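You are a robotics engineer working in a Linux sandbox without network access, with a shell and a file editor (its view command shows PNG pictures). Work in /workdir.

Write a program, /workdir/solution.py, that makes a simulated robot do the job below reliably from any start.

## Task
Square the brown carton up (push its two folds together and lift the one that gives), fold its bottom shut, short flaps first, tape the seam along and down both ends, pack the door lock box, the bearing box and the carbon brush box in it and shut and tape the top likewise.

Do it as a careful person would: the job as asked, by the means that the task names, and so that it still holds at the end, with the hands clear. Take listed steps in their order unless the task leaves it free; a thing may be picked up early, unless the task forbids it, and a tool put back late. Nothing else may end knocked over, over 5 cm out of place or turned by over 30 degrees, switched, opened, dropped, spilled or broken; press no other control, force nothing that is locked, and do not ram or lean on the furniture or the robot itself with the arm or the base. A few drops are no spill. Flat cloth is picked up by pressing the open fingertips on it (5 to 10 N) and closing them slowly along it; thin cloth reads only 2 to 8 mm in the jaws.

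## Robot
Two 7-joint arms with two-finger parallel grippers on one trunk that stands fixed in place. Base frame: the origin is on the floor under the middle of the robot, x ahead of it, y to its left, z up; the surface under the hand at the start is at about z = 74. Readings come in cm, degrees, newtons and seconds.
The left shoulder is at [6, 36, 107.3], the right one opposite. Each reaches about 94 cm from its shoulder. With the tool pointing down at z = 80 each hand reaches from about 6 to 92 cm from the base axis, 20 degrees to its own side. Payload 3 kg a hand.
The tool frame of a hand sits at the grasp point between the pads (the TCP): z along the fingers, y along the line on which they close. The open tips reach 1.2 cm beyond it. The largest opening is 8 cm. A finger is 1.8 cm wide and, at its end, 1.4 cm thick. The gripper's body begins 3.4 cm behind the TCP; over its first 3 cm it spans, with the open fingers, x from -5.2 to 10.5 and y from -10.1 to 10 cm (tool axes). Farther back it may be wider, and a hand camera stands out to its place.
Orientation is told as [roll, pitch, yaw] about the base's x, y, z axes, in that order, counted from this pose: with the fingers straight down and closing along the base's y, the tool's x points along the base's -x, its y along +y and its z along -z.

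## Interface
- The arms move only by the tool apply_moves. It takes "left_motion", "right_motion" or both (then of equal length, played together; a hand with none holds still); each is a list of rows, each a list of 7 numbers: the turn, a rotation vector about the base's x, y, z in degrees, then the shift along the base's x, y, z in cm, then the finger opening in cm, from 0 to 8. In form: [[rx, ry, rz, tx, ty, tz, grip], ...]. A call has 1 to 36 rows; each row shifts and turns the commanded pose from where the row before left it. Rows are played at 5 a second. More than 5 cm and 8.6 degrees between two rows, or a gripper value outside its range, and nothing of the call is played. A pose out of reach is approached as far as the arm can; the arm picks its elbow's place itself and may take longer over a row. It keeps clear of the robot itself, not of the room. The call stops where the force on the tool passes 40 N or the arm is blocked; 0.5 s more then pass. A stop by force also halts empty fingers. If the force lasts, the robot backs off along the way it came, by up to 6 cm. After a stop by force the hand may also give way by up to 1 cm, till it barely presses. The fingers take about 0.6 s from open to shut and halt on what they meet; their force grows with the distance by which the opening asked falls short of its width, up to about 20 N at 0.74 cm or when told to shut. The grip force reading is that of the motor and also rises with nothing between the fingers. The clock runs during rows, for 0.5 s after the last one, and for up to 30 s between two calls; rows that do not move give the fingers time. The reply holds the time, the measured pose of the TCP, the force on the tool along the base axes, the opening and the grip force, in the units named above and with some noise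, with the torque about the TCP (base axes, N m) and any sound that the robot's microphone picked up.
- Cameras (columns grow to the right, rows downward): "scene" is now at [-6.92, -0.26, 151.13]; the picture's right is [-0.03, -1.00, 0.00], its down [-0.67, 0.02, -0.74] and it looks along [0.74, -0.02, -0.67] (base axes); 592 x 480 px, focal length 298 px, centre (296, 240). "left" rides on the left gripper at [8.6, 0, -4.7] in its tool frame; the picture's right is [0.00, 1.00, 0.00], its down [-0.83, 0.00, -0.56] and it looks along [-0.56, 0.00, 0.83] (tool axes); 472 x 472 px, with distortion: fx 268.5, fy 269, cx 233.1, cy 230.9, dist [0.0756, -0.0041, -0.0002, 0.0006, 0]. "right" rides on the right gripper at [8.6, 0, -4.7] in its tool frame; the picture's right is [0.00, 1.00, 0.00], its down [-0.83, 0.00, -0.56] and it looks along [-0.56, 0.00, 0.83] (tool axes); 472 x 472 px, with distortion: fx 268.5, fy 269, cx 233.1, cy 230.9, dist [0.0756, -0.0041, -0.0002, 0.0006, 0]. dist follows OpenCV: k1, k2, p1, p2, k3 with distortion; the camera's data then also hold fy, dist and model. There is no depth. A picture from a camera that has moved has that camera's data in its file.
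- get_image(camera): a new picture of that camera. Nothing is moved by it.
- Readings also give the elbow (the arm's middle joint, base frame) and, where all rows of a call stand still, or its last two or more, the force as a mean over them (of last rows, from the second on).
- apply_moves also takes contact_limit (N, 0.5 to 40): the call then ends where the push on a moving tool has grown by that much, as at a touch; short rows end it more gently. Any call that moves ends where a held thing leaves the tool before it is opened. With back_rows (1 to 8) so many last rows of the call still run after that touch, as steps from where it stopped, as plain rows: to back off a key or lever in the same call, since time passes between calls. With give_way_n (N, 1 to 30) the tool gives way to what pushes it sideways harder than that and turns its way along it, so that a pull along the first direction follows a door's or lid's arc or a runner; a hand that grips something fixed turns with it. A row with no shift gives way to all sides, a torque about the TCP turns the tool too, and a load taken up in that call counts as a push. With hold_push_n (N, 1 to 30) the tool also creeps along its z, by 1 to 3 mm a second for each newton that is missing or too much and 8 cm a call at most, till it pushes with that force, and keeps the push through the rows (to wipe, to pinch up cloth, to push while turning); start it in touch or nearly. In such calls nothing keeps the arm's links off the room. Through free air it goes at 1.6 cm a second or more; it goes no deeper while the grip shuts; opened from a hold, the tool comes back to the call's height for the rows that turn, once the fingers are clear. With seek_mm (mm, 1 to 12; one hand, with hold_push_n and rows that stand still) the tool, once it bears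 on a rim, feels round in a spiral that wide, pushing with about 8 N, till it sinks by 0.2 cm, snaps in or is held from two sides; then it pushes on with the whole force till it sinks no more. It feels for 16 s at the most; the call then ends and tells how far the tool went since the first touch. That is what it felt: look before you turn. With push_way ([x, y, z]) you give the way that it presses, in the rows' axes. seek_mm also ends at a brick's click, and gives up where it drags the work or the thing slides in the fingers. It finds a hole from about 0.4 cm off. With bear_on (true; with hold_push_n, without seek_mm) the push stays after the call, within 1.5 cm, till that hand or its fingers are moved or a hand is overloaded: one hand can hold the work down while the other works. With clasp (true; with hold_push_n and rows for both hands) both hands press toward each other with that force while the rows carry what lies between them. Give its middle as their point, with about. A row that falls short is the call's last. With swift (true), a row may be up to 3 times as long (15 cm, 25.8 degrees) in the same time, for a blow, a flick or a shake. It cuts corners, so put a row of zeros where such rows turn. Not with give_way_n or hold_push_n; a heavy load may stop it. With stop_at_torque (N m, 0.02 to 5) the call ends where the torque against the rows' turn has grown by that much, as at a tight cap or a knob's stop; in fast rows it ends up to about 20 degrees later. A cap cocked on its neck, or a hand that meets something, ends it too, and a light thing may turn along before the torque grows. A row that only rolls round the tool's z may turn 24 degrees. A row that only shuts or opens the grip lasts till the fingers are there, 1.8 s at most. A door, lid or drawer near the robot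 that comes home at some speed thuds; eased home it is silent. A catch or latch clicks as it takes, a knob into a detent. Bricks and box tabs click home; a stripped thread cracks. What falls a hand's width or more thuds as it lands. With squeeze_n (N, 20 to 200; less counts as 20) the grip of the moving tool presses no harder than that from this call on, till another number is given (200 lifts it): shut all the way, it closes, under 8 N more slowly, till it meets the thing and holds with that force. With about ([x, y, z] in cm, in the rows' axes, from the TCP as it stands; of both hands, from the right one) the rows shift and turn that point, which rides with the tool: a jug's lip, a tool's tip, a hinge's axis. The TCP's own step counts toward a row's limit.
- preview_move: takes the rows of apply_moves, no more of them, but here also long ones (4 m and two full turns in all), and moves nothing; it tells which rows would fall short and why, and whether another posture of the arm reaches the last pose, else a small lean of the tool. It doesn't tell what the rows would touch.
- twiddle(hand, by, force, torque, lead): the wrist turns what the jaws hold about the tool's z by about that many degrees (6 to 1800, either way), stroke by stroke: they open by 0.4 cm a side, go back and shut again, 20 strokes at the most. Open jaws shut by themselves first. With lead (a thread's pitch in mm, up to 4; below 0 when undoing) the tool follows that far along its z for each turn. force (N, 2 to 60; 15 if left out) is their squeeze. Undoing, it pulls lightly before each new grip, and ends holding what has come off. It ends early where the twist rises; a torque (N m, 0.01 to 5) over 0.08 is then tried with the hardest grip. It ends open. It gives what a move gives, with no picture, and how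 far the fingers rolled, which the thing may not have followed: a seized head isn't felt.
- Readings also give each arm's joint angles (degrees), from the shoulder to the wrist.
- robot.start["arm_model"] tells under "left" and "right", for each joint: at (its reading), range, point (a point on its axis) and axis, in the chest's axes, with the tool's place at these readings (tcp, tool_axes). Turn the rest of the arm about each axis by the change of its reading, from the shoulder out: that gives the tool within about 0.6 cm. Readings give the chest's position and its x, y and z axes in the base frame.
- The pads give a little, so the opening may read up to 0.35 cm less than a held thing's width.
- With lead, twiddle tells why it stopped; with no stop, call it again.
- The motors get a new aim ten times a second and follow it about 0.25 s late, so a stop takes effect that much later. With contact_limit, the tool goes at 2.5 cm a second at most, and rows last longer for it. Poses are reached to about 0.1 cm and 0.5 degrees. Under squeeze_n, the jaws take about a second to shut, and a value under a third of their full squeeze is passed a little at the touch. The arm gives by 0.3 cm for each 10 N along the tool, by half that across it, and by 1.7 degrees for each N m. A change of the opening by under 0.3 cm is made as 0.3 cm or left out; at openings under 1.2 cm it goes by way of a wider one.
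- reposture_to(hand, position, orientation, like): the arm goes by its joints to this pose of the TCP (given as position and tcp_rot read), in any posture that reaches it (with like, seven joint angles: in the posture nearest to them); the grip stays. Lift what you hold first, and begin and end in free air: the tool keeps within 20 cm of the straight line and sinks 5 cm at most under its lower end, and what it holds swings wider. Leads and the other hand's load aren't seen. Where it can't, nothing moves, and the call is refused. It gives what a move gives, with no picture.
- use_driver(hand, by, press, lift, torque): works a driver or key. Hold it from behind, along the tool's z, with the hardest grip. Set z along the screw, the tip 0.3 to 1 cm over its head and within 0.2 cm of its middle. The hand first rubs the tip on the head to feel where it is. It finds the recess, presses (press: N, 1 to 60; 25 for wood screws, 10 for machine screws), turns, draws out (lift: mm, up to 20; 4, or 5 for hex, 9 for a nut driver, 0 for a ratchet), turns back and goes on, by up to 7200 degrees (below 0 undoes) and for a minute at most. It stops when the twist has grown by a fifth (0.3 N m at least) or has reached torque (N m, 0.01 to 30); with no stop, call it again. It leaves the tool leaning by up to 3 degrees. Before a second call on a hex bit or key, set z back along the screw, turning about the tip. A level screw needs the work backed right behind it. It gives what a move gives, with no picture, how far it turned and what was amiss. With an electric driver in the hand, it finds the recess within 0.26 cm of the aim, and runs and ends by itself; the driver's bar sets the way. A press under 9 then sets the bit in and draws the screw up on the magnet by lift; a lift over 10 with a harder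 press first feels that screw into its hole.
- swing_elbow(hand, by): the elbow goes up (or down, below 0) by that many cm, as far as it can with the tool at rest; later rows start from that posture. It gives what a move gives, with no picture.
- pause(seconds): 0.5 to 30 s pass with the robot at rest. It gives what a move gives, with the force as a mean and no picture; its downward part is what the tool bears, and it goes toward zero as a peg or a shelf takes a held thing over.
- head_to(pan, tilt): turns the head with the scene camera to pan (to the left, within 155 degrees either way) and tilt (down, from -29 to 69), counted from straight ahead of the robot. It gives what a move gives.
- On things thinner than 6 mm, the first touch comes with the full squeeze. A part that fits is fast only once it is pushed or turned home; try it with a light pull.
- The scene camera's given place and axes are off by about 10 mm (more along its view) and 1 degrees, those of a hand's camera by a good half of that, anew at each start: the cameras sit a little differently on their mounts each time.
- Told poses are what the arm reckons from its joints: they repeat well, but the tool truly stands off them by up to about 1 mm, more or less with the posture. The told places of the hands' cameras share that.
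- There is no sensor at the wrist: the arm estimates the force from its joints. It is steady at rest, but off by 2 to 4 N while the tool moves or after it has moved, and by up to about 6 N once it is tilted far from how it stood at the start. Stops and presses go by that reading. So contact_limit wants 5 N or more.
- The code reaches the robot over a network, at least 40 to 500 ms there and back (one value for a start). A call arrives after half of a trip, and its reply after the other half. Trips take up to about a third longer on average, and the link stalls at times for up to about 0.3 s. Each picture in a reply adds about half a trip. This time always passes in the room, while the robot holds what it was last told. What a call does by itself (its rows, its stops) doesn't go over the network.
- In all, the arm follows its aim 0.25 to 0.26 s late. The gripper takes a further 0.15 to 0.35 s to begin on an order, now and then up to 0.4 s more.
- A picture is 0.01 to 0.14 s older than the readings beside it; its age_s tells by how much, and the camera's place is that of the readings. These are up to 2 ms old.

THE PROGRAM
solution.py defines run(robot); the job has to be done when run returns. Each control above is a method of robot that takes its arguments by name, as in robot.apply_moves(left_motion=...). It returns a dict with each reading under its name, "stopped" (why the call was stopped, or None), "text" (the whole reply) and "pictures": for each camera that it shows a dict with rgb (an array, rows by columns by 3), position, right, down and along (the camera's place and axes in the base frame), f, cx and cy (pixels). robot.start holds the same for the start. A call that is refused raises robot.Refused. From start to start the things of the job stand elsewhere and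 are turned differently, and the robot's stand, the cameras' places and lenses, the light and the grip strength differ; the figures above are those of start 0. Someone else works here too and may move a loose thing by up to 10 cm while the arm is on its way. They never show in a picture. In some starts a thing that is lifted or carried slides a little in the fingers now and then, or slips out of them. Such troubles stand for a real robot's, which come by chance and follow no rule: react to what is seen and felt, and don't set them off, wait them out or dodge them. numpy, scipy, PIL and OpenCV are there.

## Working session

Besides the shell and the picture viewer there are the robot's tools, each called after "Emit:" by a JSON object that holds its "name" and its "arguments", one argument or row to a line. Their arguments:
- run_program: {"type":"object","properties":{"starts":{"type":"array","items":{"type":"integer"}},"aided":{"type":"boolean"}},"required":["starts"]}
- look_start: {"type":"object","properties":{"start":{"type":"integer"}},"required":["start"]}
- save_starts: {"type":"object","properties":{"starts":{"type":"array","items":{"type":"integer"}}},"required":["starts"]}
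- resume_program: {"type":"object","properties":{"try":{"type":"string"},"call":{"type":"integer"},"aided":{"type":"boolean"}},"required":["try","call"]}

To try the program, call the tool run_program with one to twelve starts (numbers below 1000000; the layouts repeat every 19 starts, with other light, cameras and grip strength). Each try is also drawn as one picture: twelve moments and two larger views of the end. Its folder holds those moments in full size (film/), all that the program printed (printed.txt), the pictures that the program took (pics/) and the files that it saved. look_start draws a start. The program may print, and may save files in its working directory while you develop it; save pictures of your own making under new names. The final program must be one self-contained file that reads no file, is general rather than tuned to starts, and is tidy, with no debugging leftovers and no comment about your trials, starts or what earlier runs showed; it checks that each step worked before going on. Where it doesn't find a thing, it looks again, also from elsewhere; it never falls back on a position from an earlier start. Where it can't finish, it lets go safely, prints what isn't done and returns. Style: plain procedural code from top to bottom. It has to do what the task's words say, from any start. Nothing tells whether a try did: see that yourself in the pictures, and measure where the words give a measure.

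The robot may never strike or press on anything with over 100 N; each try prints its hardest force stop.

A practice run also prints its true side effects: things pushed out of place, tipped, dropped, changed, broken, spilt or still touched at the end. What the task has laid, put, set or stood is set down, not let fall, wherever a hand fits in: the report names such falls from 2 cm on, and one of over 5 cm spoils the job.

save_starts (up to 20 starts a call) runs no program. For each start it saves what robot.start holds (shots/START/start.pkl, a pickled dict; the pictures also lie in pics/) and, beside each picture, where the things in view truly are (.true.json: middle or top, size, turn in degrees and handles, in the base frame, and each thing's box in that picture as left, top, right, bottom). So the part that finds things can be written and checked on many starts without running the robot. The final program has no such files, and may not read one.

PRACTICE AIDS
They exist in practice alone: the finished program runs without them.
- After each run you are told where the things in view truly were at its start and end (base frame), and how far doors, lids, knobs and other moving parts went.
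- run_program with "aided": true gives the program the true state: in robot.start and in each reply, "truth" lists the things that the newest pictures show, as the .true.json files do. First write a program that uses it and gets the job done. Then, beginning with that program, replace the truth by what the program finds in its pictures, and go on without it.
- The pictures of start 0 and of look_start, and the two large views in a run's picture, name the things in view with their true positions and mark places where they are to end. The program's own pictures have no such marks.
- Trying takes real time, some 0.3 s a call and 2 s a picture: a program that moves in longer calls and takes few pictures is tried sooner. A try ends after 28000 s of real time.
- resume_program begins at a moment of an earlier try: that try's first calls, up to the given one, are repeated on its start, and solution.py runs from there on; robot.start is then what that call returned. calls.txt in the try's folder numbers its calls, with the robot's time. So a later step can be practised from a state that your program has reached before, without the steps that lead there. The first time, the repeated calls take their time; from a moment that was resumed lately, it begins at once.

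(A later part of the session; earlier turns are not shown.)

```bash
cd /workdir/runs; cat ../dev/mont.py | head -30; ls 105_start211/film; ls 105_start211/pics | grep png | tail -60 | tr '\n' ' '; echo; ls 105_start205/pics | grep png | tr '\n' ' '; cat 105_start211/pics/$(ls 105_start211/pics | grep json | tail -1)
```

```text
import sys
from PIL import Image, ImageDraw
# usage: mont.py out cols scale files...
out,cols,sc=sys.argv[1],int(sys.argv[2]),float(sys.argv[3])
fs=sys.argv[4:]
ims=[Image.open(f).convert('RGB') for f in fs]
ims=[i.resize((int(i.width*sc),int(i.height*sc)),Image.LANCZOS) for i in ims]
w=max(i.width for i in ims);h=max(i.height for i in ims)
W=Image.new('RGB',(w*cols,h*((len(ims)+cols-1)//cols)))
for k,i in enumerate(ims):
    ImageDraw.Draw(i).text((3,3),'/'.join(fs[k].split('/')[-3::2]),fill=(255,255,0))
    W.paste(i,((k%cols)*w,(k//cols)*h))
W.save(out)
00_0s.png
01_49s.png
02_86s.png
03_129s.png
04_187s.png
05_269s.png
06_419s.png
07_582s.png
08_764s.png
09_896s.png
10_1056s.png
11_1174s.png
274_left.png 279_left.png 281_left.png 283_left.png 288_left.png 290_left.png 295_left.png 297_left.png 298_right.png 305_left.png 306_right.png 313_left.png 314_right.png 322_left.png 323_right.png 330_left.png 331_right.png 337_left.png 338_right.png 343_right.png 345_right.png 347_right.png 352_right.png 354_right.png 363_right.png 365_right.png 367_right.png 369_right.png 371_right.png 373_right.png 375_right.png 378_right.png 395_right.png 397_right.png 399_right.png 412_right.png 414_right.png 416_right.png 418_right.png 420_right.png 422_right.png 425_right.png 427_right.png 438_right.png 448_right.png 450_right.png 452_left.png 453_right.png 461_left.png 462_right.png 466_right.png 468_right.png 470_right.png 475_right.png 477_right.png 482_right.png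 507_right.png 509_left.png 510_right.png 512_right.png 
000_left.png 000_right.png 000_scene.png 002_left.png 003_right.png 006_left.png 007_right.png 009_left.png 010_right.png 013_left.png 014_right.png 017_left.png 019_left.png 027_left.png 030_left.png 035_left.png 037_left.png 044_left.png 047_left.png 052_left.png 054_left.png 061_left.png 064_left.png 069_left.png 071_left.png 079_right.png 088_right.png 091_left.png 112_left.png 113_right.png 125_left.png 126_right.png 134_left.png 135_right.png 143_left.png 144_right.png 151_left.png 152_right.png 157_right.png 159_right.png 161_right.png 167_right.png 169_right.png 174_right.png 201_right.png 203_right.png 205_left.png 206_right.png 218_left.png 219_right.png 230_left.png 231_right.png 237_left.png 238_right.png 246_left.png 247_right.png 254_left.png 255_right.png 258_left.png 260_left.png 264_left.png 267_left.png 272_left.png 274_left.png 276_left.png 280_left.png 283_left.png 288_left.png 290_left.png 292_left.png 296_left.png 298_left.png 304_left.png 306_left.png 307_right.png 314_left.png 315_right.png 321_left.png 322_right.png 331_left.png 332_right.png 338_left.png 339_right.png 346_left.png 347_right.png 351_right.png 353_right.png 355_right.png 361_right.png 363_right.png 368_right.png 393_right.png 396_left.png 397_right.png 399_right.png {"position": [66.4, -46.37, 109.16], "right": [0.1695, 0.9855, 0.0003], "down": [0.8138, -0.1401, 0.5639], "along": [0.5558, -0.0954, -0.8258], "f": 268.5, "cx": 233.1, "cy": 230.9, "fy": 269.0, "dist": [0.0756, -0.0041, -0.0002, 0.0006, 0], "model": "radial", "age_s": 0.042}
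```

```bash
cd /workdir/runs/105_start211/pics; python ../../../dev/mont.py /tmp/m.png 6 0.6 354_right.png 363_right.png 367_right.png 371_right.png 375_right.png 378_right.png 395_right.png 397_right.png 399_right.png 412_right.png 416_right.png 420_right.png 425_right.png 427_right.png 438_right.png 448_right.png 450_right.png 466_right.png; cd ../../105_start205/pics; python ../../../dev/mont.py /tmp/m2.png 6 0.6 157_right.png 159_right.png 161_right.png 167_right.png 169_right.png 174_right.png 274_left.png 276_left.png 280_left.png 283_left.png 353_right.png 355_right.png 361_right.png 363_right.png 368_right.png 393_right.png 397_right.png 399_right.png; cat ../calls.txt | sed -n 95,140p | tr '\n' ';'
```

```text
95 225.5 s apply_moves;96 229.4 s apply_moves;97 234.2 s apply_moves;98 234.4 s get_image;99 234.8 s get_image;100 238.8 s apply_moves;101 240.4 s apply_moves;102 245.2 s apply_moves;103 249.5 s apply_moves;104 252.5 s apply_moves;105 252.7 s get_image;106 253.1 s get_image;107 256.8 s apply_moves;108 258.8 s apply_moves;109 260.7 s apply_moves;110 268.7 s apply_moves;111 270.4 s apply_moves;112 275.2 s apply_moves;113 275.4 s get_image;114 275.8 s get_image;115 279.8 s apply_moves;116 281.6 s apply_moves;117 285.0 s apply_moves;118 288.3 s apply_moves;119 291.5 s apply_moves;120 291.7 s get_image;121 292.1 s get_image;122 296.2 s apply_moves;123 300.4 s apply_moves;124 302.0 s apply_moves;125 302.3 s get_image;126 305.8 s apply_moves;127 306.0 s get_image;128 309.7 s apply_moves;129 309.9 s get_image;130 311.3 s apply_moves;131 313.2 s apply_moves;132 315.0 s apply_moves;133 316.2 s pause;134 316.5 s get_image;135 318.4 s apply_moves;136 318.7 s get_image;137 320.4 s apply_moves;138 321.4 s apply_moves;139 325.1 s apply_moves;140 328.1 s apply_moves;
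```

View /tmp/m.png

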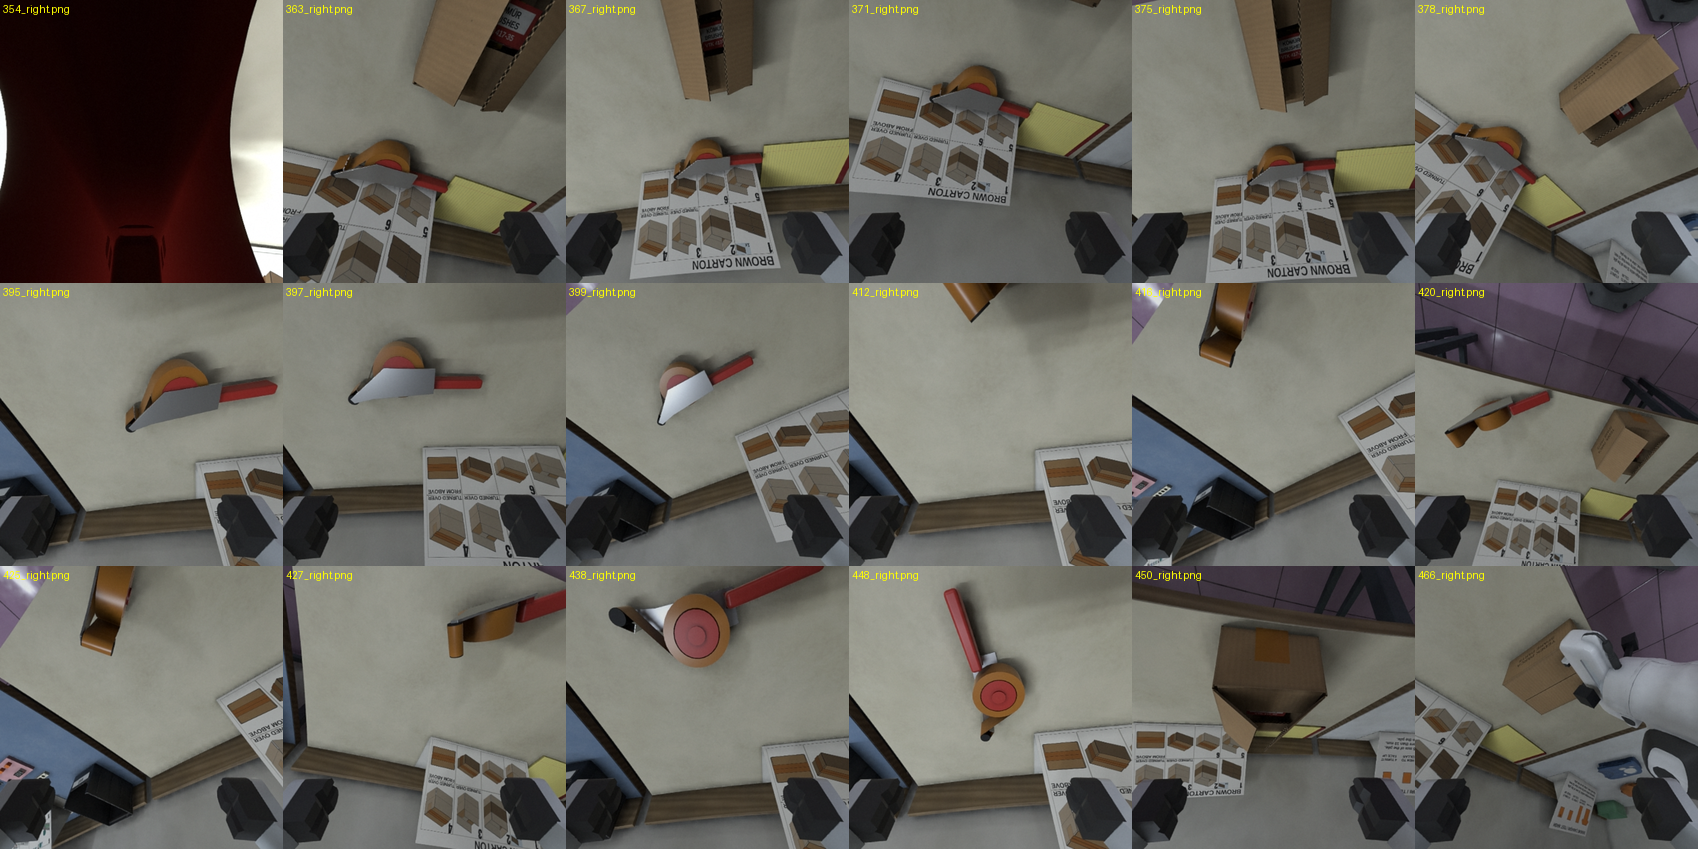

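View /tmp/m2.png

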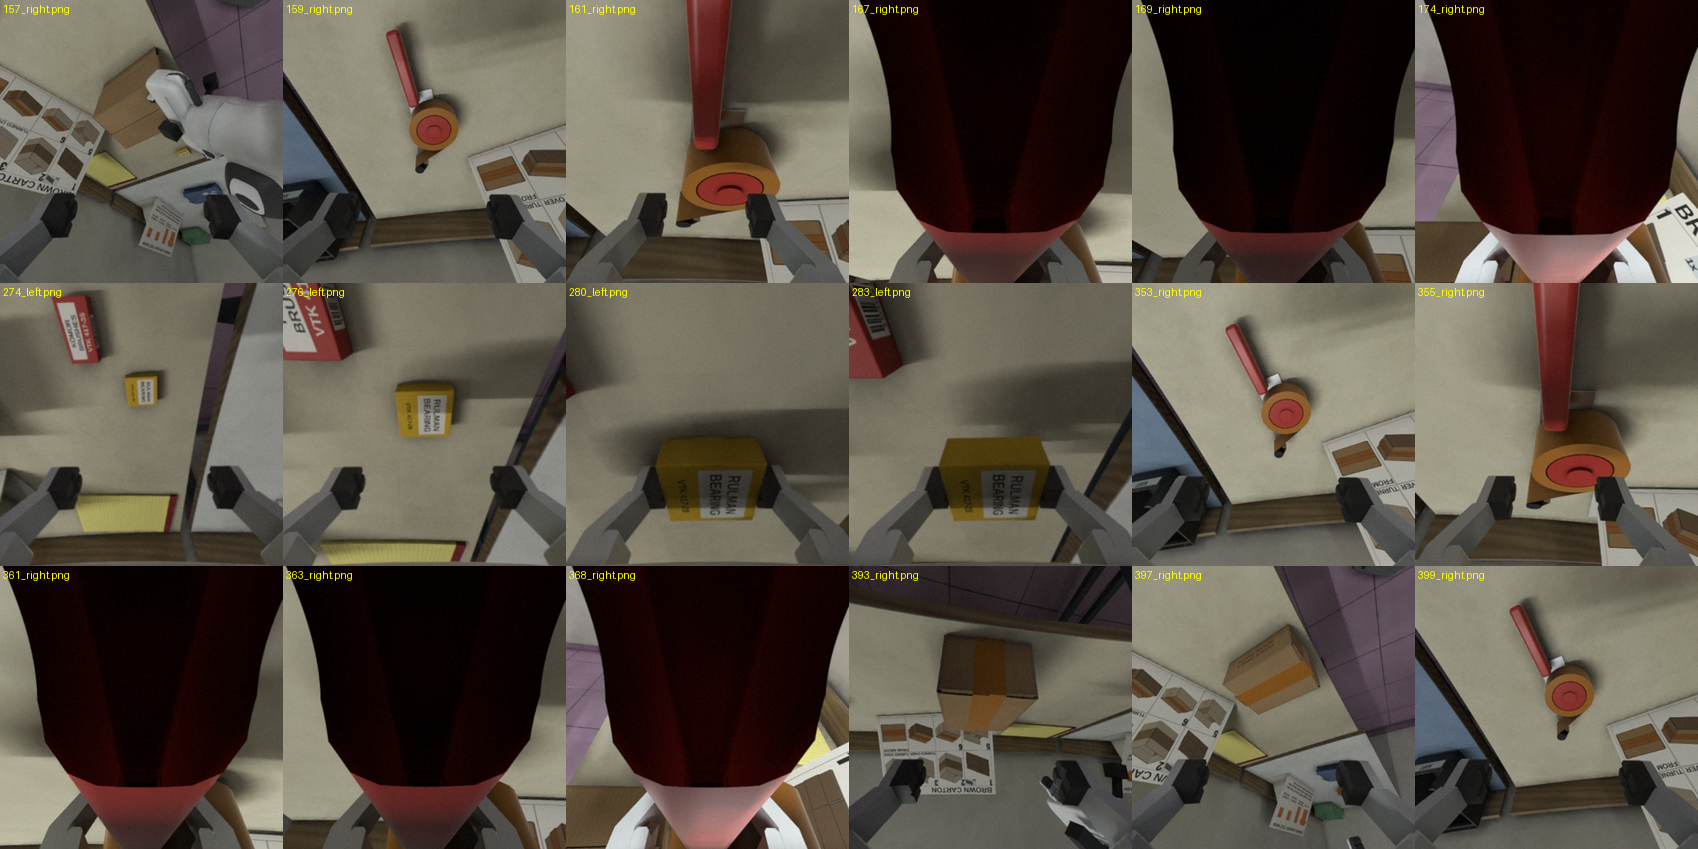

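```bash
cd /workdir/runs/105_start205/pics; python ../../../dev/mont.py /tmp/m2.png 4 0.7 321_left.png 322_right.png 331_left.png 332_right.png; grep -n "" ../calls.txt | sed -n 262,292p | cut -d: -f2 | tr '\n' ';'; echo;  cd ../../105_start206/pics; ls | grep png | tail -32 | tr '\n' ' '
```

```text
262 608.3 s get_image;263 608.6 s get_image;264 615.2 s apply_moves;265 617.4 s apply_moves;266 620.8 s apply_moves;267 624.5 s apply_moves;268 630.5 s apply_moves;269 630.7 s get_image;270 631.2 s get_image;271 635.6 s apply_moves;272 637.2 s apply_moves;273 641.9 s apply_moves;274 646.3 s apply_moves;275 649.6 s apply_moves;276 649.9 s get_image;277 650.3 s get_image;278 654.5 s apply_moves;279 656.7 s apply_moves;280 658.7 s apply_moves;281 666.7 s apply_moves;282 668.5 s apply_moves;283 673.7 s apply_moves;284 678.9 s reposture_to;285 679.2 s get_image;286 679.6 s get_image;287 686.4 s apply_moves;288 688.6 s apply_moves;289 692.0 s apply_moves;290 695.5 s apply_moves;291 701.5 s apply_moves;292 701.7 s get_image;
315_left.png 319_left.png 321_left.png 326_left.png 329_left.png 331_left.png 335_left.png 337_left.png 342_left.png 344_left.png 345_right.png 352_left.png 353_right.png 359_left.png 360_right.png 369_left.png 370_right.png 377_left.png 378_right.png 384_left.png 385_right.png 389_right.png 391_right.png 394_right.png 399_right.png 401_right.png 406_right.png 430_right.png 433_left.png 434_right.png 436_right.png 446_right.png 
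```

View /tmp/m2.png

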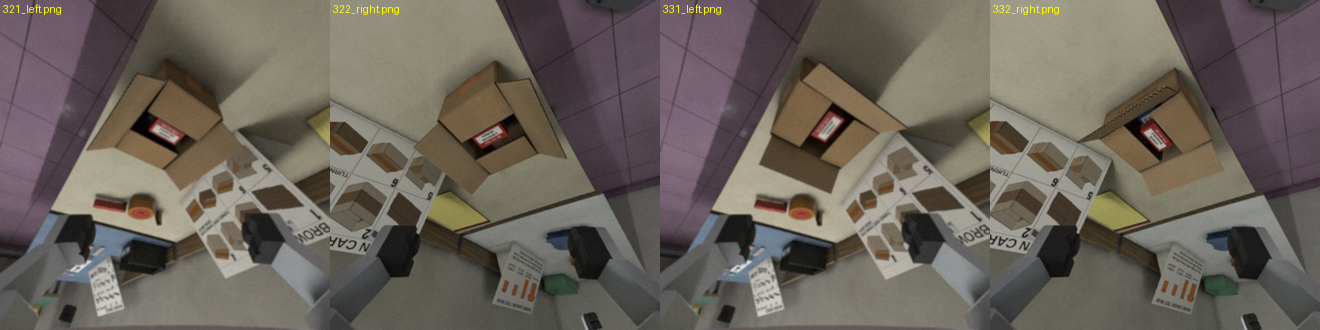

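Emit:
{"name": "run_program", "arguments": {
  "starts": [213,214,216,217,218,219,220,221,234]
}}

```text
start 213: the program ran to its end; ended at 817 s after 360 calls; force stops 0; side effects: none; picture: runs/106_start213/film.png
truly, at the start (base frame, cm): brown carton middle [70.7, -15.9, 74.2], turned -77.0 degrees; door lock box middle [88.6, 17.1, 76.0], turned -175.0 degrees; brown carton inside top [66.3, -17.0, 81.3], turned -77.0 degrees; bearing box middle [70.7, 2.6, 75.0], turned -35.0 degrees; carbon brush box middle [67.9, 17.3, 75.3], turned -140.0 degrees; brown carton back bottom flap middle [65.5, -31.6, 75.1], turned to 0.0 degrees (shut 90.0, open 0.0); brown carton right bottom flap middle [66.6, -34.4, 74.4], turned to -0.0 degrees (shut 90.0, open 0.0); brown carton front bottom flap middle [62.3, -17.9, 74.2], turned to 0.0 degrees (shut 90.0, open 0.0); brown carton back wall middle [73.9, -29.6, 75.1], turned to 178.0 degrees (shut 90.0, open 0.0); brown carton left bottom flap middle [61.9, -14.9, 74.8], turned to 0.0 degrees (shut 90.0, open 0.0); brown carton left wall middle [70.0, -13.0, 74.8], turned to 2.0 degrees (shut 90.0, open 0.0); brown carton back top flap middle [82.3, -27.6, 75.1], turned to 0.0 degrees (shut 90.0, open 0.0); brown carton left top flap middle [78.0, -11.1, 74.8], turned to 0.0 degrees (shut 90.0, open 0.0); brown carton front top flap middle [79.1, -13.9, 74.2], turned to 0.0 degrees (shut 90.0, open 0.0); red tape gun middle [81.0, -55.8, 76.9], turned 29.0 degrees
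truly, at the end (base frame, cm): brown carton middle [63.8, 1.2, 79.2], turned 0.0 degrees
truly, parts that move: brown carton back bottom flap turns from 90 (shut) to 0 (open) degrees: 0 at the start, 0 to 90.4 on the way, 90 at the end; brown carton right bottom flap turns from 90 (shut) to 0 (open) degrees: -0 at the start, -0 to 167.1 on the way, 89.7 at the end; brown carton front bottom flap turns from 90 (shut) to 0 (open) degrees: 0 at the start, -0.3 to 90.3 on the way, 90 at the end; brown carton back wall turns from 90 (shut) to 0 (open) degrees: 178 at the start, 45 to 178 on the way, 92 at the end; brown carton left bottom flap turns from 90 (shut) to 0 (open) degrees: 0 at the start, 0 to 167.9 on the way, 89.7 at the end; brown carton left wall turns from 90 (shut) to 0 (open) degrees: 2 at the start, 2 to 135 on the way, 88 at the end; brown carton back top flap turns from 90 (shut) to 0 (open) degrees: 0 at the start, -99.9 to 90.3 on the way, 90.2 at the end; brown carton left top flap turns from 90 (shut) to 0 (open) degrees: 0 at the start, -97.6 to 166.8 on the way, 90 at the end
the carbon brush box slipped from the fingers

start 214: the program ran to its end; ended at 786 s after 358 calls; force stops 0; side effects: none; picture: runs/106_start214/film.png
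truly, at the start (base frame, cm): brown carton middle [70.8, -10.7, 74.2], turned -115.0 degrees; door lock box middle [79.1, 7.8, 76.0], turned -43.0 degrees; brown carton inside top [66.7, -8.8, 81.3], turned -115.0 degrees; bearing box middle [64.3, 28.6, 75.0], turned -27.0 degrees; carbon brush box middle [75.6, 26.7, 75.3], turned 100.0 degrees; brown carton back wall middle [64.9, -23.4, 75.1], turned to 178.0 degrees (shut 90.0, open 0.0); brown carton back bottom flap middle [57.1, -19.8, 75.1], turned to 0.0 degrees (shut 90.0, open 0.0); brown carton back top flap middle [72.8, -27.0, 75.1], turned to 0.0 degrees (shut 90.0, open 0.0); brown carton front bottom flap middle [62.9, -7.1, 74.2], turned to 0.0 degrees (shut 90.0, open 0.0); brown carton left wall middle [72.0, -8.0, 74.8], turned to 2.0 degrees (shut 90.0, open 0.0); brown carton left bottom flap middle [64.6, -4.5, 74.8], turned to 0.0 degrees (shut 90.0, open 0.0); brown carton front top flap middle [78.6, -14.3, 74.2], turned to 0.0 degrees (shut 90.0, open 0.0); red tape gun middle [70.9, -47.5, 76.9], turned 0.0 degrees; brown carton left top flap middle [79.5, -11.4, 74.8], turned to 0.0 degrees (shut 90.0, open 0.0)
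truly, at the end (base frame, cm): brown carton middle [64.2, 2.0, 79.2], turned 0.0 degrees; red tape gun middle [71.0, -47.4, 76.9], turned 1.0 degrees
truly, parts that move: brown carton back wall turns from 90 (shut) to 0 (open) degrees: 178 at the start, 45 to 178 on the way, 91 at the end; brown carton back bottom flap turns from 90 (shut) to 0 (open) degrees: 0 at the start, 0 to 90.4 on the way, 90 at the end; brown carton back top flap turns from 90 (shut) to 0 (open) degrees: 0 at the start, -97.7 to 90.4 on the way, 90.2 at the end; brown carton front bottom flap turns from 90 (shut) to 0 (open) degrees: 0 at the start, 0 to 90.3 on the way, 90.1 at the end; brown carton left wall turns from 90 (shut) to 0 (open) degrees: 2 at the start, 2 to 135 on the way, 89 at the end; brown carton left bottom flap turns from 90 (shut) to 0 (open) degrees: 0 at the start, 0 to 165.8 on the way, 89.7 at the end; brown carton front top flap turns from 90 (shut) to 0 (open) degrees: 0 at the start, -100.5 to 90.4 on the way, 90.3 at the end; brown carton left top flap turns from 90 (shut) to 0 (open) degrees: 0 at the start, -100.3 to 167.5 on the way, 90 at the end

start 216: the program ran to its end; ended at 869 s after 362 calls; force stops 0; side effects: none; picture: runs/106_start216/film.png
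truly, at the start (base frame, cm): brown carton middle [66.0, -12.8, 74.2], turned -80.0 degrees; door lock box middle [64.7, 18.5, 76.0], turned 158.0 degrees; brown carton inside top [61.6, -13.6, 81.3], turned -80.0 degrees; bearing box middle [83.3, 24.3, 75.0], turned -155.0 degrees; carbon brush box middle [83.4, 8.0, 75.3], turned 49.0 degrees; brown carton back bottom flap middle [59.9, -28.1, 75.1], turned to 0.0 degrees (shut 90.0, open 0.0); brown carton front bottom flap middle [57.5, -14.3, 74.2], turned to 0.0 degrees (shut 90.0, open 0.0); brown carton back wall middle [68.4, -26.6, 75.1], turned to 178.0 degrees (shut 90.0, open 0.0); brown carton left bottom flap middle [57.4, -11.3, 74.8], turned to 0.0 degrees (shut 90.0, open 0.0); brown carton left wall middle [65.5, -9.8, 74.8], turned to 2.0 degrees (shut 90.0, open 0.0); brown carton back top flap middle [76.9, -25.1, 75.1], turned to 0.0 degrees (shut 90.0, open 0.0); brown carton front top flap middle [74.5, -11.3, 74.2], turned to 0.0 degrees (shut 90.0, open 0.0); brown carton left top flap middle [73.6, -8.4, 74.8], turned to 0.0 degrees (shut 90.0, open 0.0)
truly, at the end (base frame, cm): brown carton middle [63.6, 1.5, 79.2], turned -2.0 degrees
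truly, parts that move: brown carton back bottom flap turns from 90 (shut) to 0 (open) degrees: 0 at the start, 0 to 90.4 on the way, 90.1 at the end; brown carton front bottom flap turns from 90 (shut) to 0 (open) degrees: 0 at the start, 0 to 90.3 on the way, 90.1 at the end; brown carton back wall turns from 90 (shut) to 0 (open) degrees: 178 at the start, 45 to 178 on the way, 91.7 at the end; brown carton left bottom flap turns from 90 (shut) to 0 (open) degrees: 0 at the start, 0 to 165.3 on the way, 89.7 at the end; brown carton left wall turns from 90 (shut) to 0 (open) degrees: 2 at the start, 2 to 135 on the way, 88.3 at the end; brown carton back top flap turns from 90 (shut) to 0 (open) degrees: 0 at the start, -98.6 to 90.4 on the way, 90.2 at the end; brown carton front top flap turns from 90 (shut) to 0 (open) degrees: 0 at the start, -98.8 to 90.4 on the way, 90.3 at the end; brown carton left top flap turns from 90 (shut) to 0 (open) degrees: 0 at the start, -99.5 to 164.2 on the way, 90 at the end
the door lock box slipped from the fingers

start 217: the program ran to its end; ended at 992 s after 371 calls; force stops 0; side effects: none; picture: runs/106_start217/film.png
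truly, at the start (base frame, cm): brown carton middle [64.2, -8.7, 74.2], turned -100.0 degrees; door lock box middle [59.4, 23.7, 76.0], turned -119.0 degrees; brown carton inside top [59.8, -7.9, 81.3], turned -100.0 degrees; bearing box middle [82.6, 18.4, 75.0], turned 117.0 degrees; carbon brush box middle [72.6, 14.9, 75.3], turned 25.0 degrees; brown carton back bottom flap middle [53.3, -21.0, 75.1], turned to 0.0 degrees (shut 90.0, open 0.0); brown carton back wall middle [61.8, -22.4, 75.1], turned to 178.0 degrees (shut 90.0, open 0.0); brown carton front bottom flap middle [55.7, -7.2, 74.2], turned to 0.0 degrees (shut 90.0, open 0.0); brown carton back top flap middle [70.3, -23.9, 75.1], turned to 0.0 degrees (shut 90.0, open 0.0); brown carton left bottom flap middle [56.6, -4.3, 74.8], turned to 0.0 degrees (shut 90.0, open 0.0); brown carton left wall middle [64.7, -5.7, 74.8], turned to 2.0 degrees (shut 90.0, open 0.0); brown carton front top flap middle [72.7, -10.1, 74.2], turned to 0.0 degrees (shut 90.0, open 0.0); brown carton left top flap middle [72.8, -7.1, 74.8], turned to 0.0 degrees (shut 90.0, open 0.0)
truly, at the end (base frame, cm): brown carton middle [63.8, 1.2, 79.2], turned 0.0 degrees
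truly, parts that move: brown carton back bottom flap turns from 90 (shut) to 0 (open) degrees: 0 at the start, 0 to 90.4 on the way, 90 at the end; brown carton back wall turns from 90 (shut) to 0 (open) degrees: 178 at the start, 45 to 178 on the way, 92.3 at the end; brown carton front bottom flap turns from 90 (shut) to 0 (open) degrees: 0 at the start, 0 to 90.4 on the way, 90 at the end; brown carton back top flap turns from 90 (shut) to 0 (open) degrees: 0 at the start, -98.5 to 90.3 on the way, 90.2 at the end; brown carton left bottom flap turns from 90 (shut) to 0 (open) degrees: 0 at the start, 0 to 166.5 on the way, 89.7 at the end; brown carton left wall turns from 90 (shut) to 0 (open) degrees: 2 at the start, 2 to 135 on the way, 87.7 at the end; brown carton front top flap turns from 90 (shut) to 0 (open) degrees: 0 at the start, -98.1 to 90.4 on the way, 90.3 at the end; brown carton left top flap turns from 90 (shut) to 0 (open) degrees: 0 at the start, -97.5 to 164.1 on the way, 90 at the end
the bearing box slipped from the fingers
a held thing slipped from the fingers

start 218: the program ran to its end; ended at 837 s after 348 calls; force stops 0; side effects: none; picture: runs/106_start218/film.png
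truly, at the start (base frame, cm): brown carton middle [68.9, -8.9, 74.2], turned -98.0 degrees; door lock box middle [67.8, 23.6, 76.0], turned 27.0 degrees; brown carton inside top [64.5, -8.3, 81.3], turned -98.0 degrees; bearing box middle [79.7, 5.8, 75.0], turned 174.0 degrees; carbon brush box middle [67.4, 11.9, 75.3], turned -132.0 degrees; brown carton back bottom flap middle [58.5, -21.6, 75.1], turned to 0.0 degrees (shut 90.0, open 0.0); brown carton back wall middle [67.1, -22.7, 75.1], turned to 178.0 degrees (shut 90.0, open 0.0); brown carton back top flap middle [75.6, -23.9, 75.1], turned to 0.0 degrees (shut 90.0, open 0.0); brown carton left bottom flap middle [61.2, -4.8, 74.8], turned to 0.0 degrees (shut 90.0, open 0.0); brown carton front bottom flap middle [60.4, -7.7, 74.2], turned to 0.0 degrees (shut 90.0, open 0.0); brown carton left wall middle [69.3, -5.9, 74.8], turned to 2.0 degrees (shut 90.0, open 0.0); brown carton front top flap middle [77.5, -10.0, 74.2], turned to 0.0 degrees (shut 90.0, open 0.0); brown carton left top flap middle [77.5, -7.0, 74.8], turned to 0.0 degrees (shut 90.0, open 0.0)
truly, at the end (base frame, cm): brown carton middle [63.9, 1.3, 79.2], turned 0.0 degrees
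truly, parts that move: brown carton back bottom flap turns from 90 (shut) to 0 (open) degrees: 0 at the start, 0 to 90.4 on the way, 90.1 at the end; brown carton back wall turns from 90 (shut) to 0 (open) degrees: 178 at the start, 45 to 178 on the way, 92.2 at the end; brown carton back top flap turns from 90 (shut) to 0 (open) degrees: 0 at the start, -97.3 to 90.4 on the way, 90.2 at the end; brown carton left bottom flap turns from 90 (shut) to 0 (open) degrees: 0 at the start, 0 to 166.4 on the way, 89.7 at the end; brown carton front bottom flap turns from 90 (shut) to 0 (open) degrees: 0 at the start, -0.2 to 90.3 on the way, 90.1 at the end; brown carton left wall turns from 90 (shut) to 0 (open) degrees: 2 at the start, 2 to 135 on the way, 87.8 at the end; brown carton front top flap turns from 90 (shut) to 0 (open) degrees: 0 at the start, -101.5 to 90.4 on the way, 90.3 at the end; brown carton left top flap turns from 90 (shut) to 0 (open) degrees: 0 at the start, -99.1 to 165.4 on the way, 90 at the end

start 219: the program ran to its end; ended at 834 s after 355 calls; force stops 0; side effects: none; picture: runs/106_start219/film.png
truly, at the start (base frame, cm): brown carton middle [71.9, -15.2, 74.2], turned -78.0 degrees; door lock box middle [76.0, 19.3, 76.0], turned -92.0 degrees; brown carton inside top [67.5, -16.1, 81.3], turned -78.0 degrees; bearing box middle [75.4, 6.1, 75.0], turned 15.0 degrees; carbon brush box middle [86.0, 3.8, 75.3], turned 80.0 degrees; brown carton back bottom flap middle [66.3, -30.7, 75.1], turned to 0.0 degrees (shut 90.0, open 0.0); brown carton front bottom flap middle [63.4, -17.0, 74.2], turned to 0.0 degrees (shut 90.0, open 0.0); brown carton left bottom flap middle [63.2, -13.9, 74.8], turned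 to 0.0 degrees (shut 90.0, open 0.0); brown carton back wall middle [74.7, -28.9, 75.1], turned to 178.0 degrees (shut 90.0, open 0.0); brown carton left wall middle [71.3, -12.3, 74.8], turned to 2.0 degrees (shut 90.0, open 0.0)
truly, at the end (base frame, cm): brown carton middle [64.2, 1.3, 79.2], turned -1.0 degrees
truly, parts that move: brown carton back bottom flap turns from 90 (shut) to 0 (open) degrees: 0 at the start, 0 to 90.4 on the way, 90 at the end; brown carton front bottom flap turns from 90 (shut) to 0 (open) degrees: 0 at the start, -0.3 to 90.3 on the way, 90 at the end; brown carton left bottom flap turns from 90 (shut) to 0 (open) degrees: 0 at the start, 0 to 164.2 on the way, 89.7 at the end; brown carton back wall turns from 90 (shut) to 0 (open) degrees: 178 at the start, 45 to 178 on the way, 92.1 at the end; brown carton left wall turns from 90 (shut) to 0 (open) degrees: 2 at the start, 2 to 135 on the way, 87.9 at the end; brown carton back top flap turns from 90 (shut) to 0 (open) degrees: 0 at the start, -96.8 to 90.3 on the way, 90.2 at the end; brown carton front top flap turns from 90 (shut) to 0 (open) degrees: 0 at the start, -101.9 to 90.4 on the way, 90.3 at the end; brown carton left top flap turns from 90 (shut) to 0 (open) degrees: 0 at the start, -98.4 to 167.3 on the way, 90 at the end

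start 220: the program ran to its end; ended at 796 s after 327 calls; force stops 0; side effects: none; picture: runs/106_start220/film.png
truly, at the start (base frame, cm): brown carton middle [67.9, -20.1, 74.2], turned -48.0 degrees; door lock box middle [59.2, 9.2, 76.0], turned -82.0 degrees; brown carton inside top [64.6, -23.1, 81.3], turned -48.0 degrees; bearing box middle [76.4, 11.0, 75.0], turned 64.0 degrees; carbon brush box middle [65.0, 22.1, 75.3], turned -9.0 degrees; brown carton left bottom flap middle [59.8, -23.4, 74.8], turned to 0.0 degrees (shut 90.0, open 0.0); brown carton front bottom flap middle [61.5, -25.9, 74.2], turned to 0.0 degrees (shut 90.0, open 0.0); brown carton left wall middle [65.9, -17.9, 74.8], turned to 2.0 degrees (shut 90.0, open 0.0); brown carton back bottom flap middle [71.0, -36.3, 75.1], turned to 0.0 degrees (shut 90.0, open 0.0); brown carton left top flap middle [72.0, -12.3, 74.8], turned to 0.0 degrees (shut 90.0, open 0.0); brown carton front top flap middle [74.3, -14.3, 74.2], turned to 0.0 degrees (shut 90.0, open 0.0); brown carton back wall middle [77.4, -30.4, 75.1], turned to 178.0 degrees (shut 90.0, open 0.0)
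truly, at the end (base frame, cm): brown carton middle [63.7, -2.9, 79.2], turned -1.0 degrees; brown carton back top flap middle [64.1, -13.7, 84.3], turned to 90.2 degrees (shut 90.0, open 0.0); brown carton back wall middle [64.0, -17.3, 79.2], turned to 92.7 degrees (shut 90.0, open 0.0); brown carton left top flap middle [57.2, -9.8, 83.9], turned to 90.0 degrees (shut 90.0, open 0.0)
truly, parts that move: brown carton left bottom flap turns from 90 (shut) to 0 (open) degrees: 0 at the start, 0 to 165.6 on the way, 89.7 at the end; brown carton front bottom flap turns from 90 (shut) to 0 (open) degrees: 0 at the start, -0.1 to 90.3 on the way, 90.1 at the end; brown carton left wall turns from 90 (shut) to 0 (open) degrees: 2 at the start, 2 to 135 on the way, 87.3 at the end; brown carton back bottom flap turns from 90 (shut) to 0 (open) degrees: 0 at the start, 0 to 90.4 on the way, 90.1 at the end; brown carton left top flap turns from 90 (shut) to 0 (open) degrees: 0 at the start, -99.5 to 167.4 on the way, 90 at the end; brown carton front top flap turns from 90 (shut) to 0 (open) degrees: 0 at the start, -102.1 to 90.4 on the way, 90.3 at the end; brown carton back wall turns from 90 (shut) to 0 (open) degrees: 178 at the start, 45 to 178 on the way, 92.7 at the end; brown carton back top flap turns from 90 (shut) to 0 (open) degrees: 0 at the start, -97.7 to 90.3 on the way, 90.2 at the end

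start 221: the program ran to its end; ended at 798 s after 339 calls; force stops 0; side effects: none; picture: runs/106_start221/film.png
truly, at the start (base frame, cm): brown carton middle [70.3, -5.8, 74.2], turned -105.0 degrees; door lock box middle [78.6, 14.2, 76.0], turned -178.0 degrees; brown carton inside top [65.9, -4.6, 81.3], turned -105.0 degrees; bearing box middle [71.2, 21.2, 75.0], turned -96.0 degrees; carbon brush box middle [71.3, 34.7, 75.3], turned 18.0 degrees; brown carton back bottom flap middle [58.3, -17.0, 75.1], turned to 0.0 degrees (shut 90.0, open 0.0); brown carton front bottom flap middle [61.9, -3.5, 74.2], turned to 0.0 degrees (shut 90.0, open 0.0); brown carton left bottom flap middle [63.1, -0.7, 74.8], turned to 0.0 degrees (shut 90.0, open 0.0); brown carton back wall middle [66.6, -19.3, 75.1], turned to 178.0 degrees (shut 90.0, open 0.0); brown carton left wall middle [71.0, -2.8, 74.8], turned to 2.0 degrees (shut 90.0, open 0.0); brown carton back top flap middle [75.0, -21.5, 75.1], turned to 0.0 degrees (shut 90.0, open 0.0); brown carton front top flap middle [78.6, -8.0, 74.2], turned to 0.0 degrees (shut 90.0, open 0.0); brown carton left top flap middle [79.0, -5.0, 74.8], turned to 0.0 degrees (shut 90.0, open 0.0); red tape gun middle [72.9, -44.6, 76.9], turned 10.0 degrees
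truly, at the end (base frame, cm): brown carton middle [64.2, 4.1, 79.2], turned -1.0 degrees; red tape gun middle [73.2, -44.5, 76.9], turned 10.0 degrees
truly, parts that move: brown carton back bottom flap turns from 90 (shut) to 0 (open) degrees: 0 at the start, 0 to 90.3 on the way, 90 at the end; brown carton front bottom flap turns from 90 (shut) to 0 (open) degrees: 0 at the start, -0.1 to 90.3 on the way, 90 at the end; brown carton left bottom flap turns from 90 (shut) to 0 (open) degrees: 0 at the start, 0 to 166.3 on the way, 89.7 at the end; brown carton back wall turns from 90 (shut) to 0 (open) degrees: 178 at the start, 45 to 178 on the way, 92 at the end; brown carton left wall turns from 90 (shut) to 0 (open) degrees: 2 at the start, 2 to 135 on the way, 88 at the end; brown carton back top flap turns from 90 (shut) to 0 (open) degrees: 0 at the start, -97.7 to 90.3 on the way, 90.2 at the end; brown carton front top flap turns from 90 (shut) to 0 (open) degrees: 0 at the start, -100.5 to 90.3 on the way, 90.3 at the end; brown carton left top flap turns from 90 (shut) to 0 (open) degrees: 0 at the start, -98.8 to 165.7 on the way, 90 at the end

start 234: the program ran to its end; ended at 926 s after 374 calls; force stops 0; side effects: none; picture: runs/106_start234/film.png
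truly, at the start (base frame, cm): brown carton middle [78.5, -23.9, 74.2], turned -103.0 degrees; door lock box middle [70.8, 2.7, 76.0], turned -47.0 degrees; brown carton inside top [74.2, -22.9, 81.3], turned -103.0 degrees; bearing box middle [84.4, -1.2, 75.0], turned -13.0 degrees; carbon brush box middle [73.6, 17.4, 75.3], turned -16.0 degrees; brown carton back bottom flap middle [66.9, -35.6, 75.1], turned to 0.0 degrees (shut 90.0, open 0.0); brown carton right bottom flap middle [66.6, -38.6, 74.4], turned to -0.0 degrees (shut 90.0, open 0.0); brown carton front bottom flap middle [70.1, -22.0, 74.2], turned to 0.0 degrees (shut 90.0, open 0.0); brown carton left bottom flap middle [71.1, -19.1, 74.8], turned to 0.0 degrees (shut 90.0, open 0.0); brown carton back wall middle [75.3, -37.5, 75.1], turned to 178.0 degrees (shut 90.0, open 0.0)
truly, at the end (base frame, cm): brown carton middle [71.1, 1.2, 79.2], turned -1.0 degrees
truly, parts that move: brown carton back bottom flap turns from 90 (shut) to 0 (open) degrees: 0 at the start, 0 to 90.3 on the way, 90 at the end; brown carton right bottom flap turns from 90 (shut) to 0 (open) degrees: -0 at the start, -0 to 165.5 on the way, 89.7 at the end; brown carton front bottom flap turns from 90 (shut) to 0 (open) degrees: 0 at the start, -0.1 to 90.3 on the way, 90 at the end; brown carton left bottom flap turns from 90 (shut) to 0 (open) degrees: 0 at the start, 0 to 167.4 on the way, 89.7 at the end; brown carton back wall turns from 90 (shut) to 0 (open) degrees: 178 at the start, 45 to 178 on the way, 92.2 at the end; brown carton left wall turns from 90 (shut) to 0 (open) degrees: 2 at the start, 2 to 135 on the way, 87.8 at the end; brown carton left top flap turns from 90 (shut) to 0 (open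) degrees: 0 at the start, -97.6 to 167.2 on the way, 90 at the end; brown carton back top flap turns from 90 (shut) to 0 (open) degrees: 0 at the start, -100.8 to 90.4 on the way, 90.2 at the end
```

```bash
cd /workdir/dev && python ends.py ../runs/106_start21[3-8] && cp /tmp/e.png /tmp/e1.png && python ends.py ../runs/106_start219 ../runs/106_start22* ../runs/106_start234 && cp /tmp/e.png /tmp/e2.png; cmp /workdir/solution.py final_105.py && cmp /workdir/solution.py ../runs/106_start234/solution.py && echo same; for s in 213 216 217; do echo $s; ls ../runs/106_start$s/pics | grep png | tr '\n' ' '; echo; done
```

```text
same
213
000_left.png 000_right.png 000_scene.png 002_left.png 003_right.png 006_left.png 007_right.png 009_left.png 010_right.png 013_left.png 014_right.png 017_left.png 019_left.png 024_left.png 027_left.png 032_left.png 034_left.png 039_left.png 041_left.png 048_left.png 051_left.png 056_left.png 058_left.png 065_left.png 075_left.png 078_left.png 082_left.png 085_left.png 093_right.png 102_right.png 104_left.png 125_left.png 126_right.png 138_left.png 139_right.png 147_left.png 148_right.png 156_left.png 157_right.png 164_left.png 165_right.png 169_right.png 171_right.png 174_right.png 179_right.png 181_right.png 187_right.png 214_right.png 216_left.png 217_right.png 228_left.png 229_right.png 241_left.png 242_right.png 248_left.png 249_right.png 257_left.png 258_right.png 265_left.png 266_right.png 269_left.png 271_left.png 275_left.png 277_left.png 283_left.png 285_left.png 287_left.png 291_left.png 293_left.png 299_left.png 301_left.png 303_left.png 307_left.png 309_left.png 315_left.png 317_left.png 318_right.png 325_left.png 326_right.png 332_left.png 333_right.png 342_left.png 343_right.png 349_left.png 350_right.png 357_left.png 358_right.png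 362_right.png 364_right.png 366_right.png 372_right.png 374_right.png 379_right.png 403_right.png 406_left.png 407_right.png 410_right.png 
216
000_left.png 000_right.png 000_scene.png 002_left.png 003_right.png 006_left.png 007_right.png 009_left.png 010_right.png 013_left.png 014_right.png 017_left.png 019_left.png 024_left.png 027_left.png 034_left.png 036_left.png 041_left.png 043_left.png 050_left.png 061_left.png 063_left.png 068_left.png 071_left.png 079_right.png 088_right.png 090_left.png 112_left.png 113_right.png 125_left.png 126_right.png 134_left.png 135_right.png 143_left.png 144_right.png 151_left.png 152_right.png 157_right.png 159_right.png 161_right.png 167_right.png 169_right.png 174_right.png 201_right.png 203_left.png 204_right.png 215_left.png 216_right.png 227_left.png 228_right.png 235_left.png 236_right.png 244_left.png 245_right.png 251_left.png 252_right.png 256_left.png 258_left.png 262_left.png 264_left.png 269_left.png 272_left.png 274_left.png 278_left.png 280_left.png 286_left.png 288_left.png 290_left.png 294_left.png 296_left.png 301_left.png 304_left.png 306_left.png 310_left.png 312_left.png 317_left.png 319_left.png 320_right.png 327_left.png 328_right.png 335_left.png 336_right.png 344_left.png 345_right.png 352_left.png 353_right.png 359_left.png 360_right.png 365_right.png 367_right.png 369_right.png 374_right.png 376_right.png 381_right.png 406_right.png 409_left.png 410_right.png 412_right.png 
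217
000_left.png 000_right.png 000_scene.png 002_left.png 003_right.png 006_left.png 007_right.png 009_left.png 011_right.png 013_left.png 014_right.png 018_left.png 020_left.png 026_left.png 028_left.png 035_left.png 038_left.png 043_left.png 045_left.png 052_left.png 055_left.png 060_left.png 065_left.png 068_left.png 073_left.png 075_left.png 083_right.png 092_right.png 094_left.png 116_left.png 117_right.png 129_left.png 130_right.png 138_left.png 139_right.png 147_left.png 148_right.png 156_left.png 157_right.png 164_left.png 165_right.png 170_right.png 172_right.png 174_right.png 179_right.png 182_right.png 187_right.png 214_right.png 216_right.png 226_right.png 228_right.png 230_left.png 231_right.png 242_left.png 243_right.png 254_left.png 255_right.png 262_left.png 263_right.png 271_left.png 272_right.png 278_left.png 279_right.png 283_left.png 285_left.png 289_left.png 291_left.png 296_left.png 299_left.png 301_left.png 305_left.png 307_left.png 312_left.png 314_left.png 316_left.png 321_left.png 323_left.png 328_left.png 330_left.png 331_right.png 338_left.png 339_right.png 345_left.png 346_right.png 355_left.png 356_right.png 363_left.png 364_right.png 370_left.png 371_right.png 375_right.png 377_right.png 379_right.png 385_right.png 387_right.png 392_right.png 416_right.png 419_left.png 420_right.png 423_right.png 
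```

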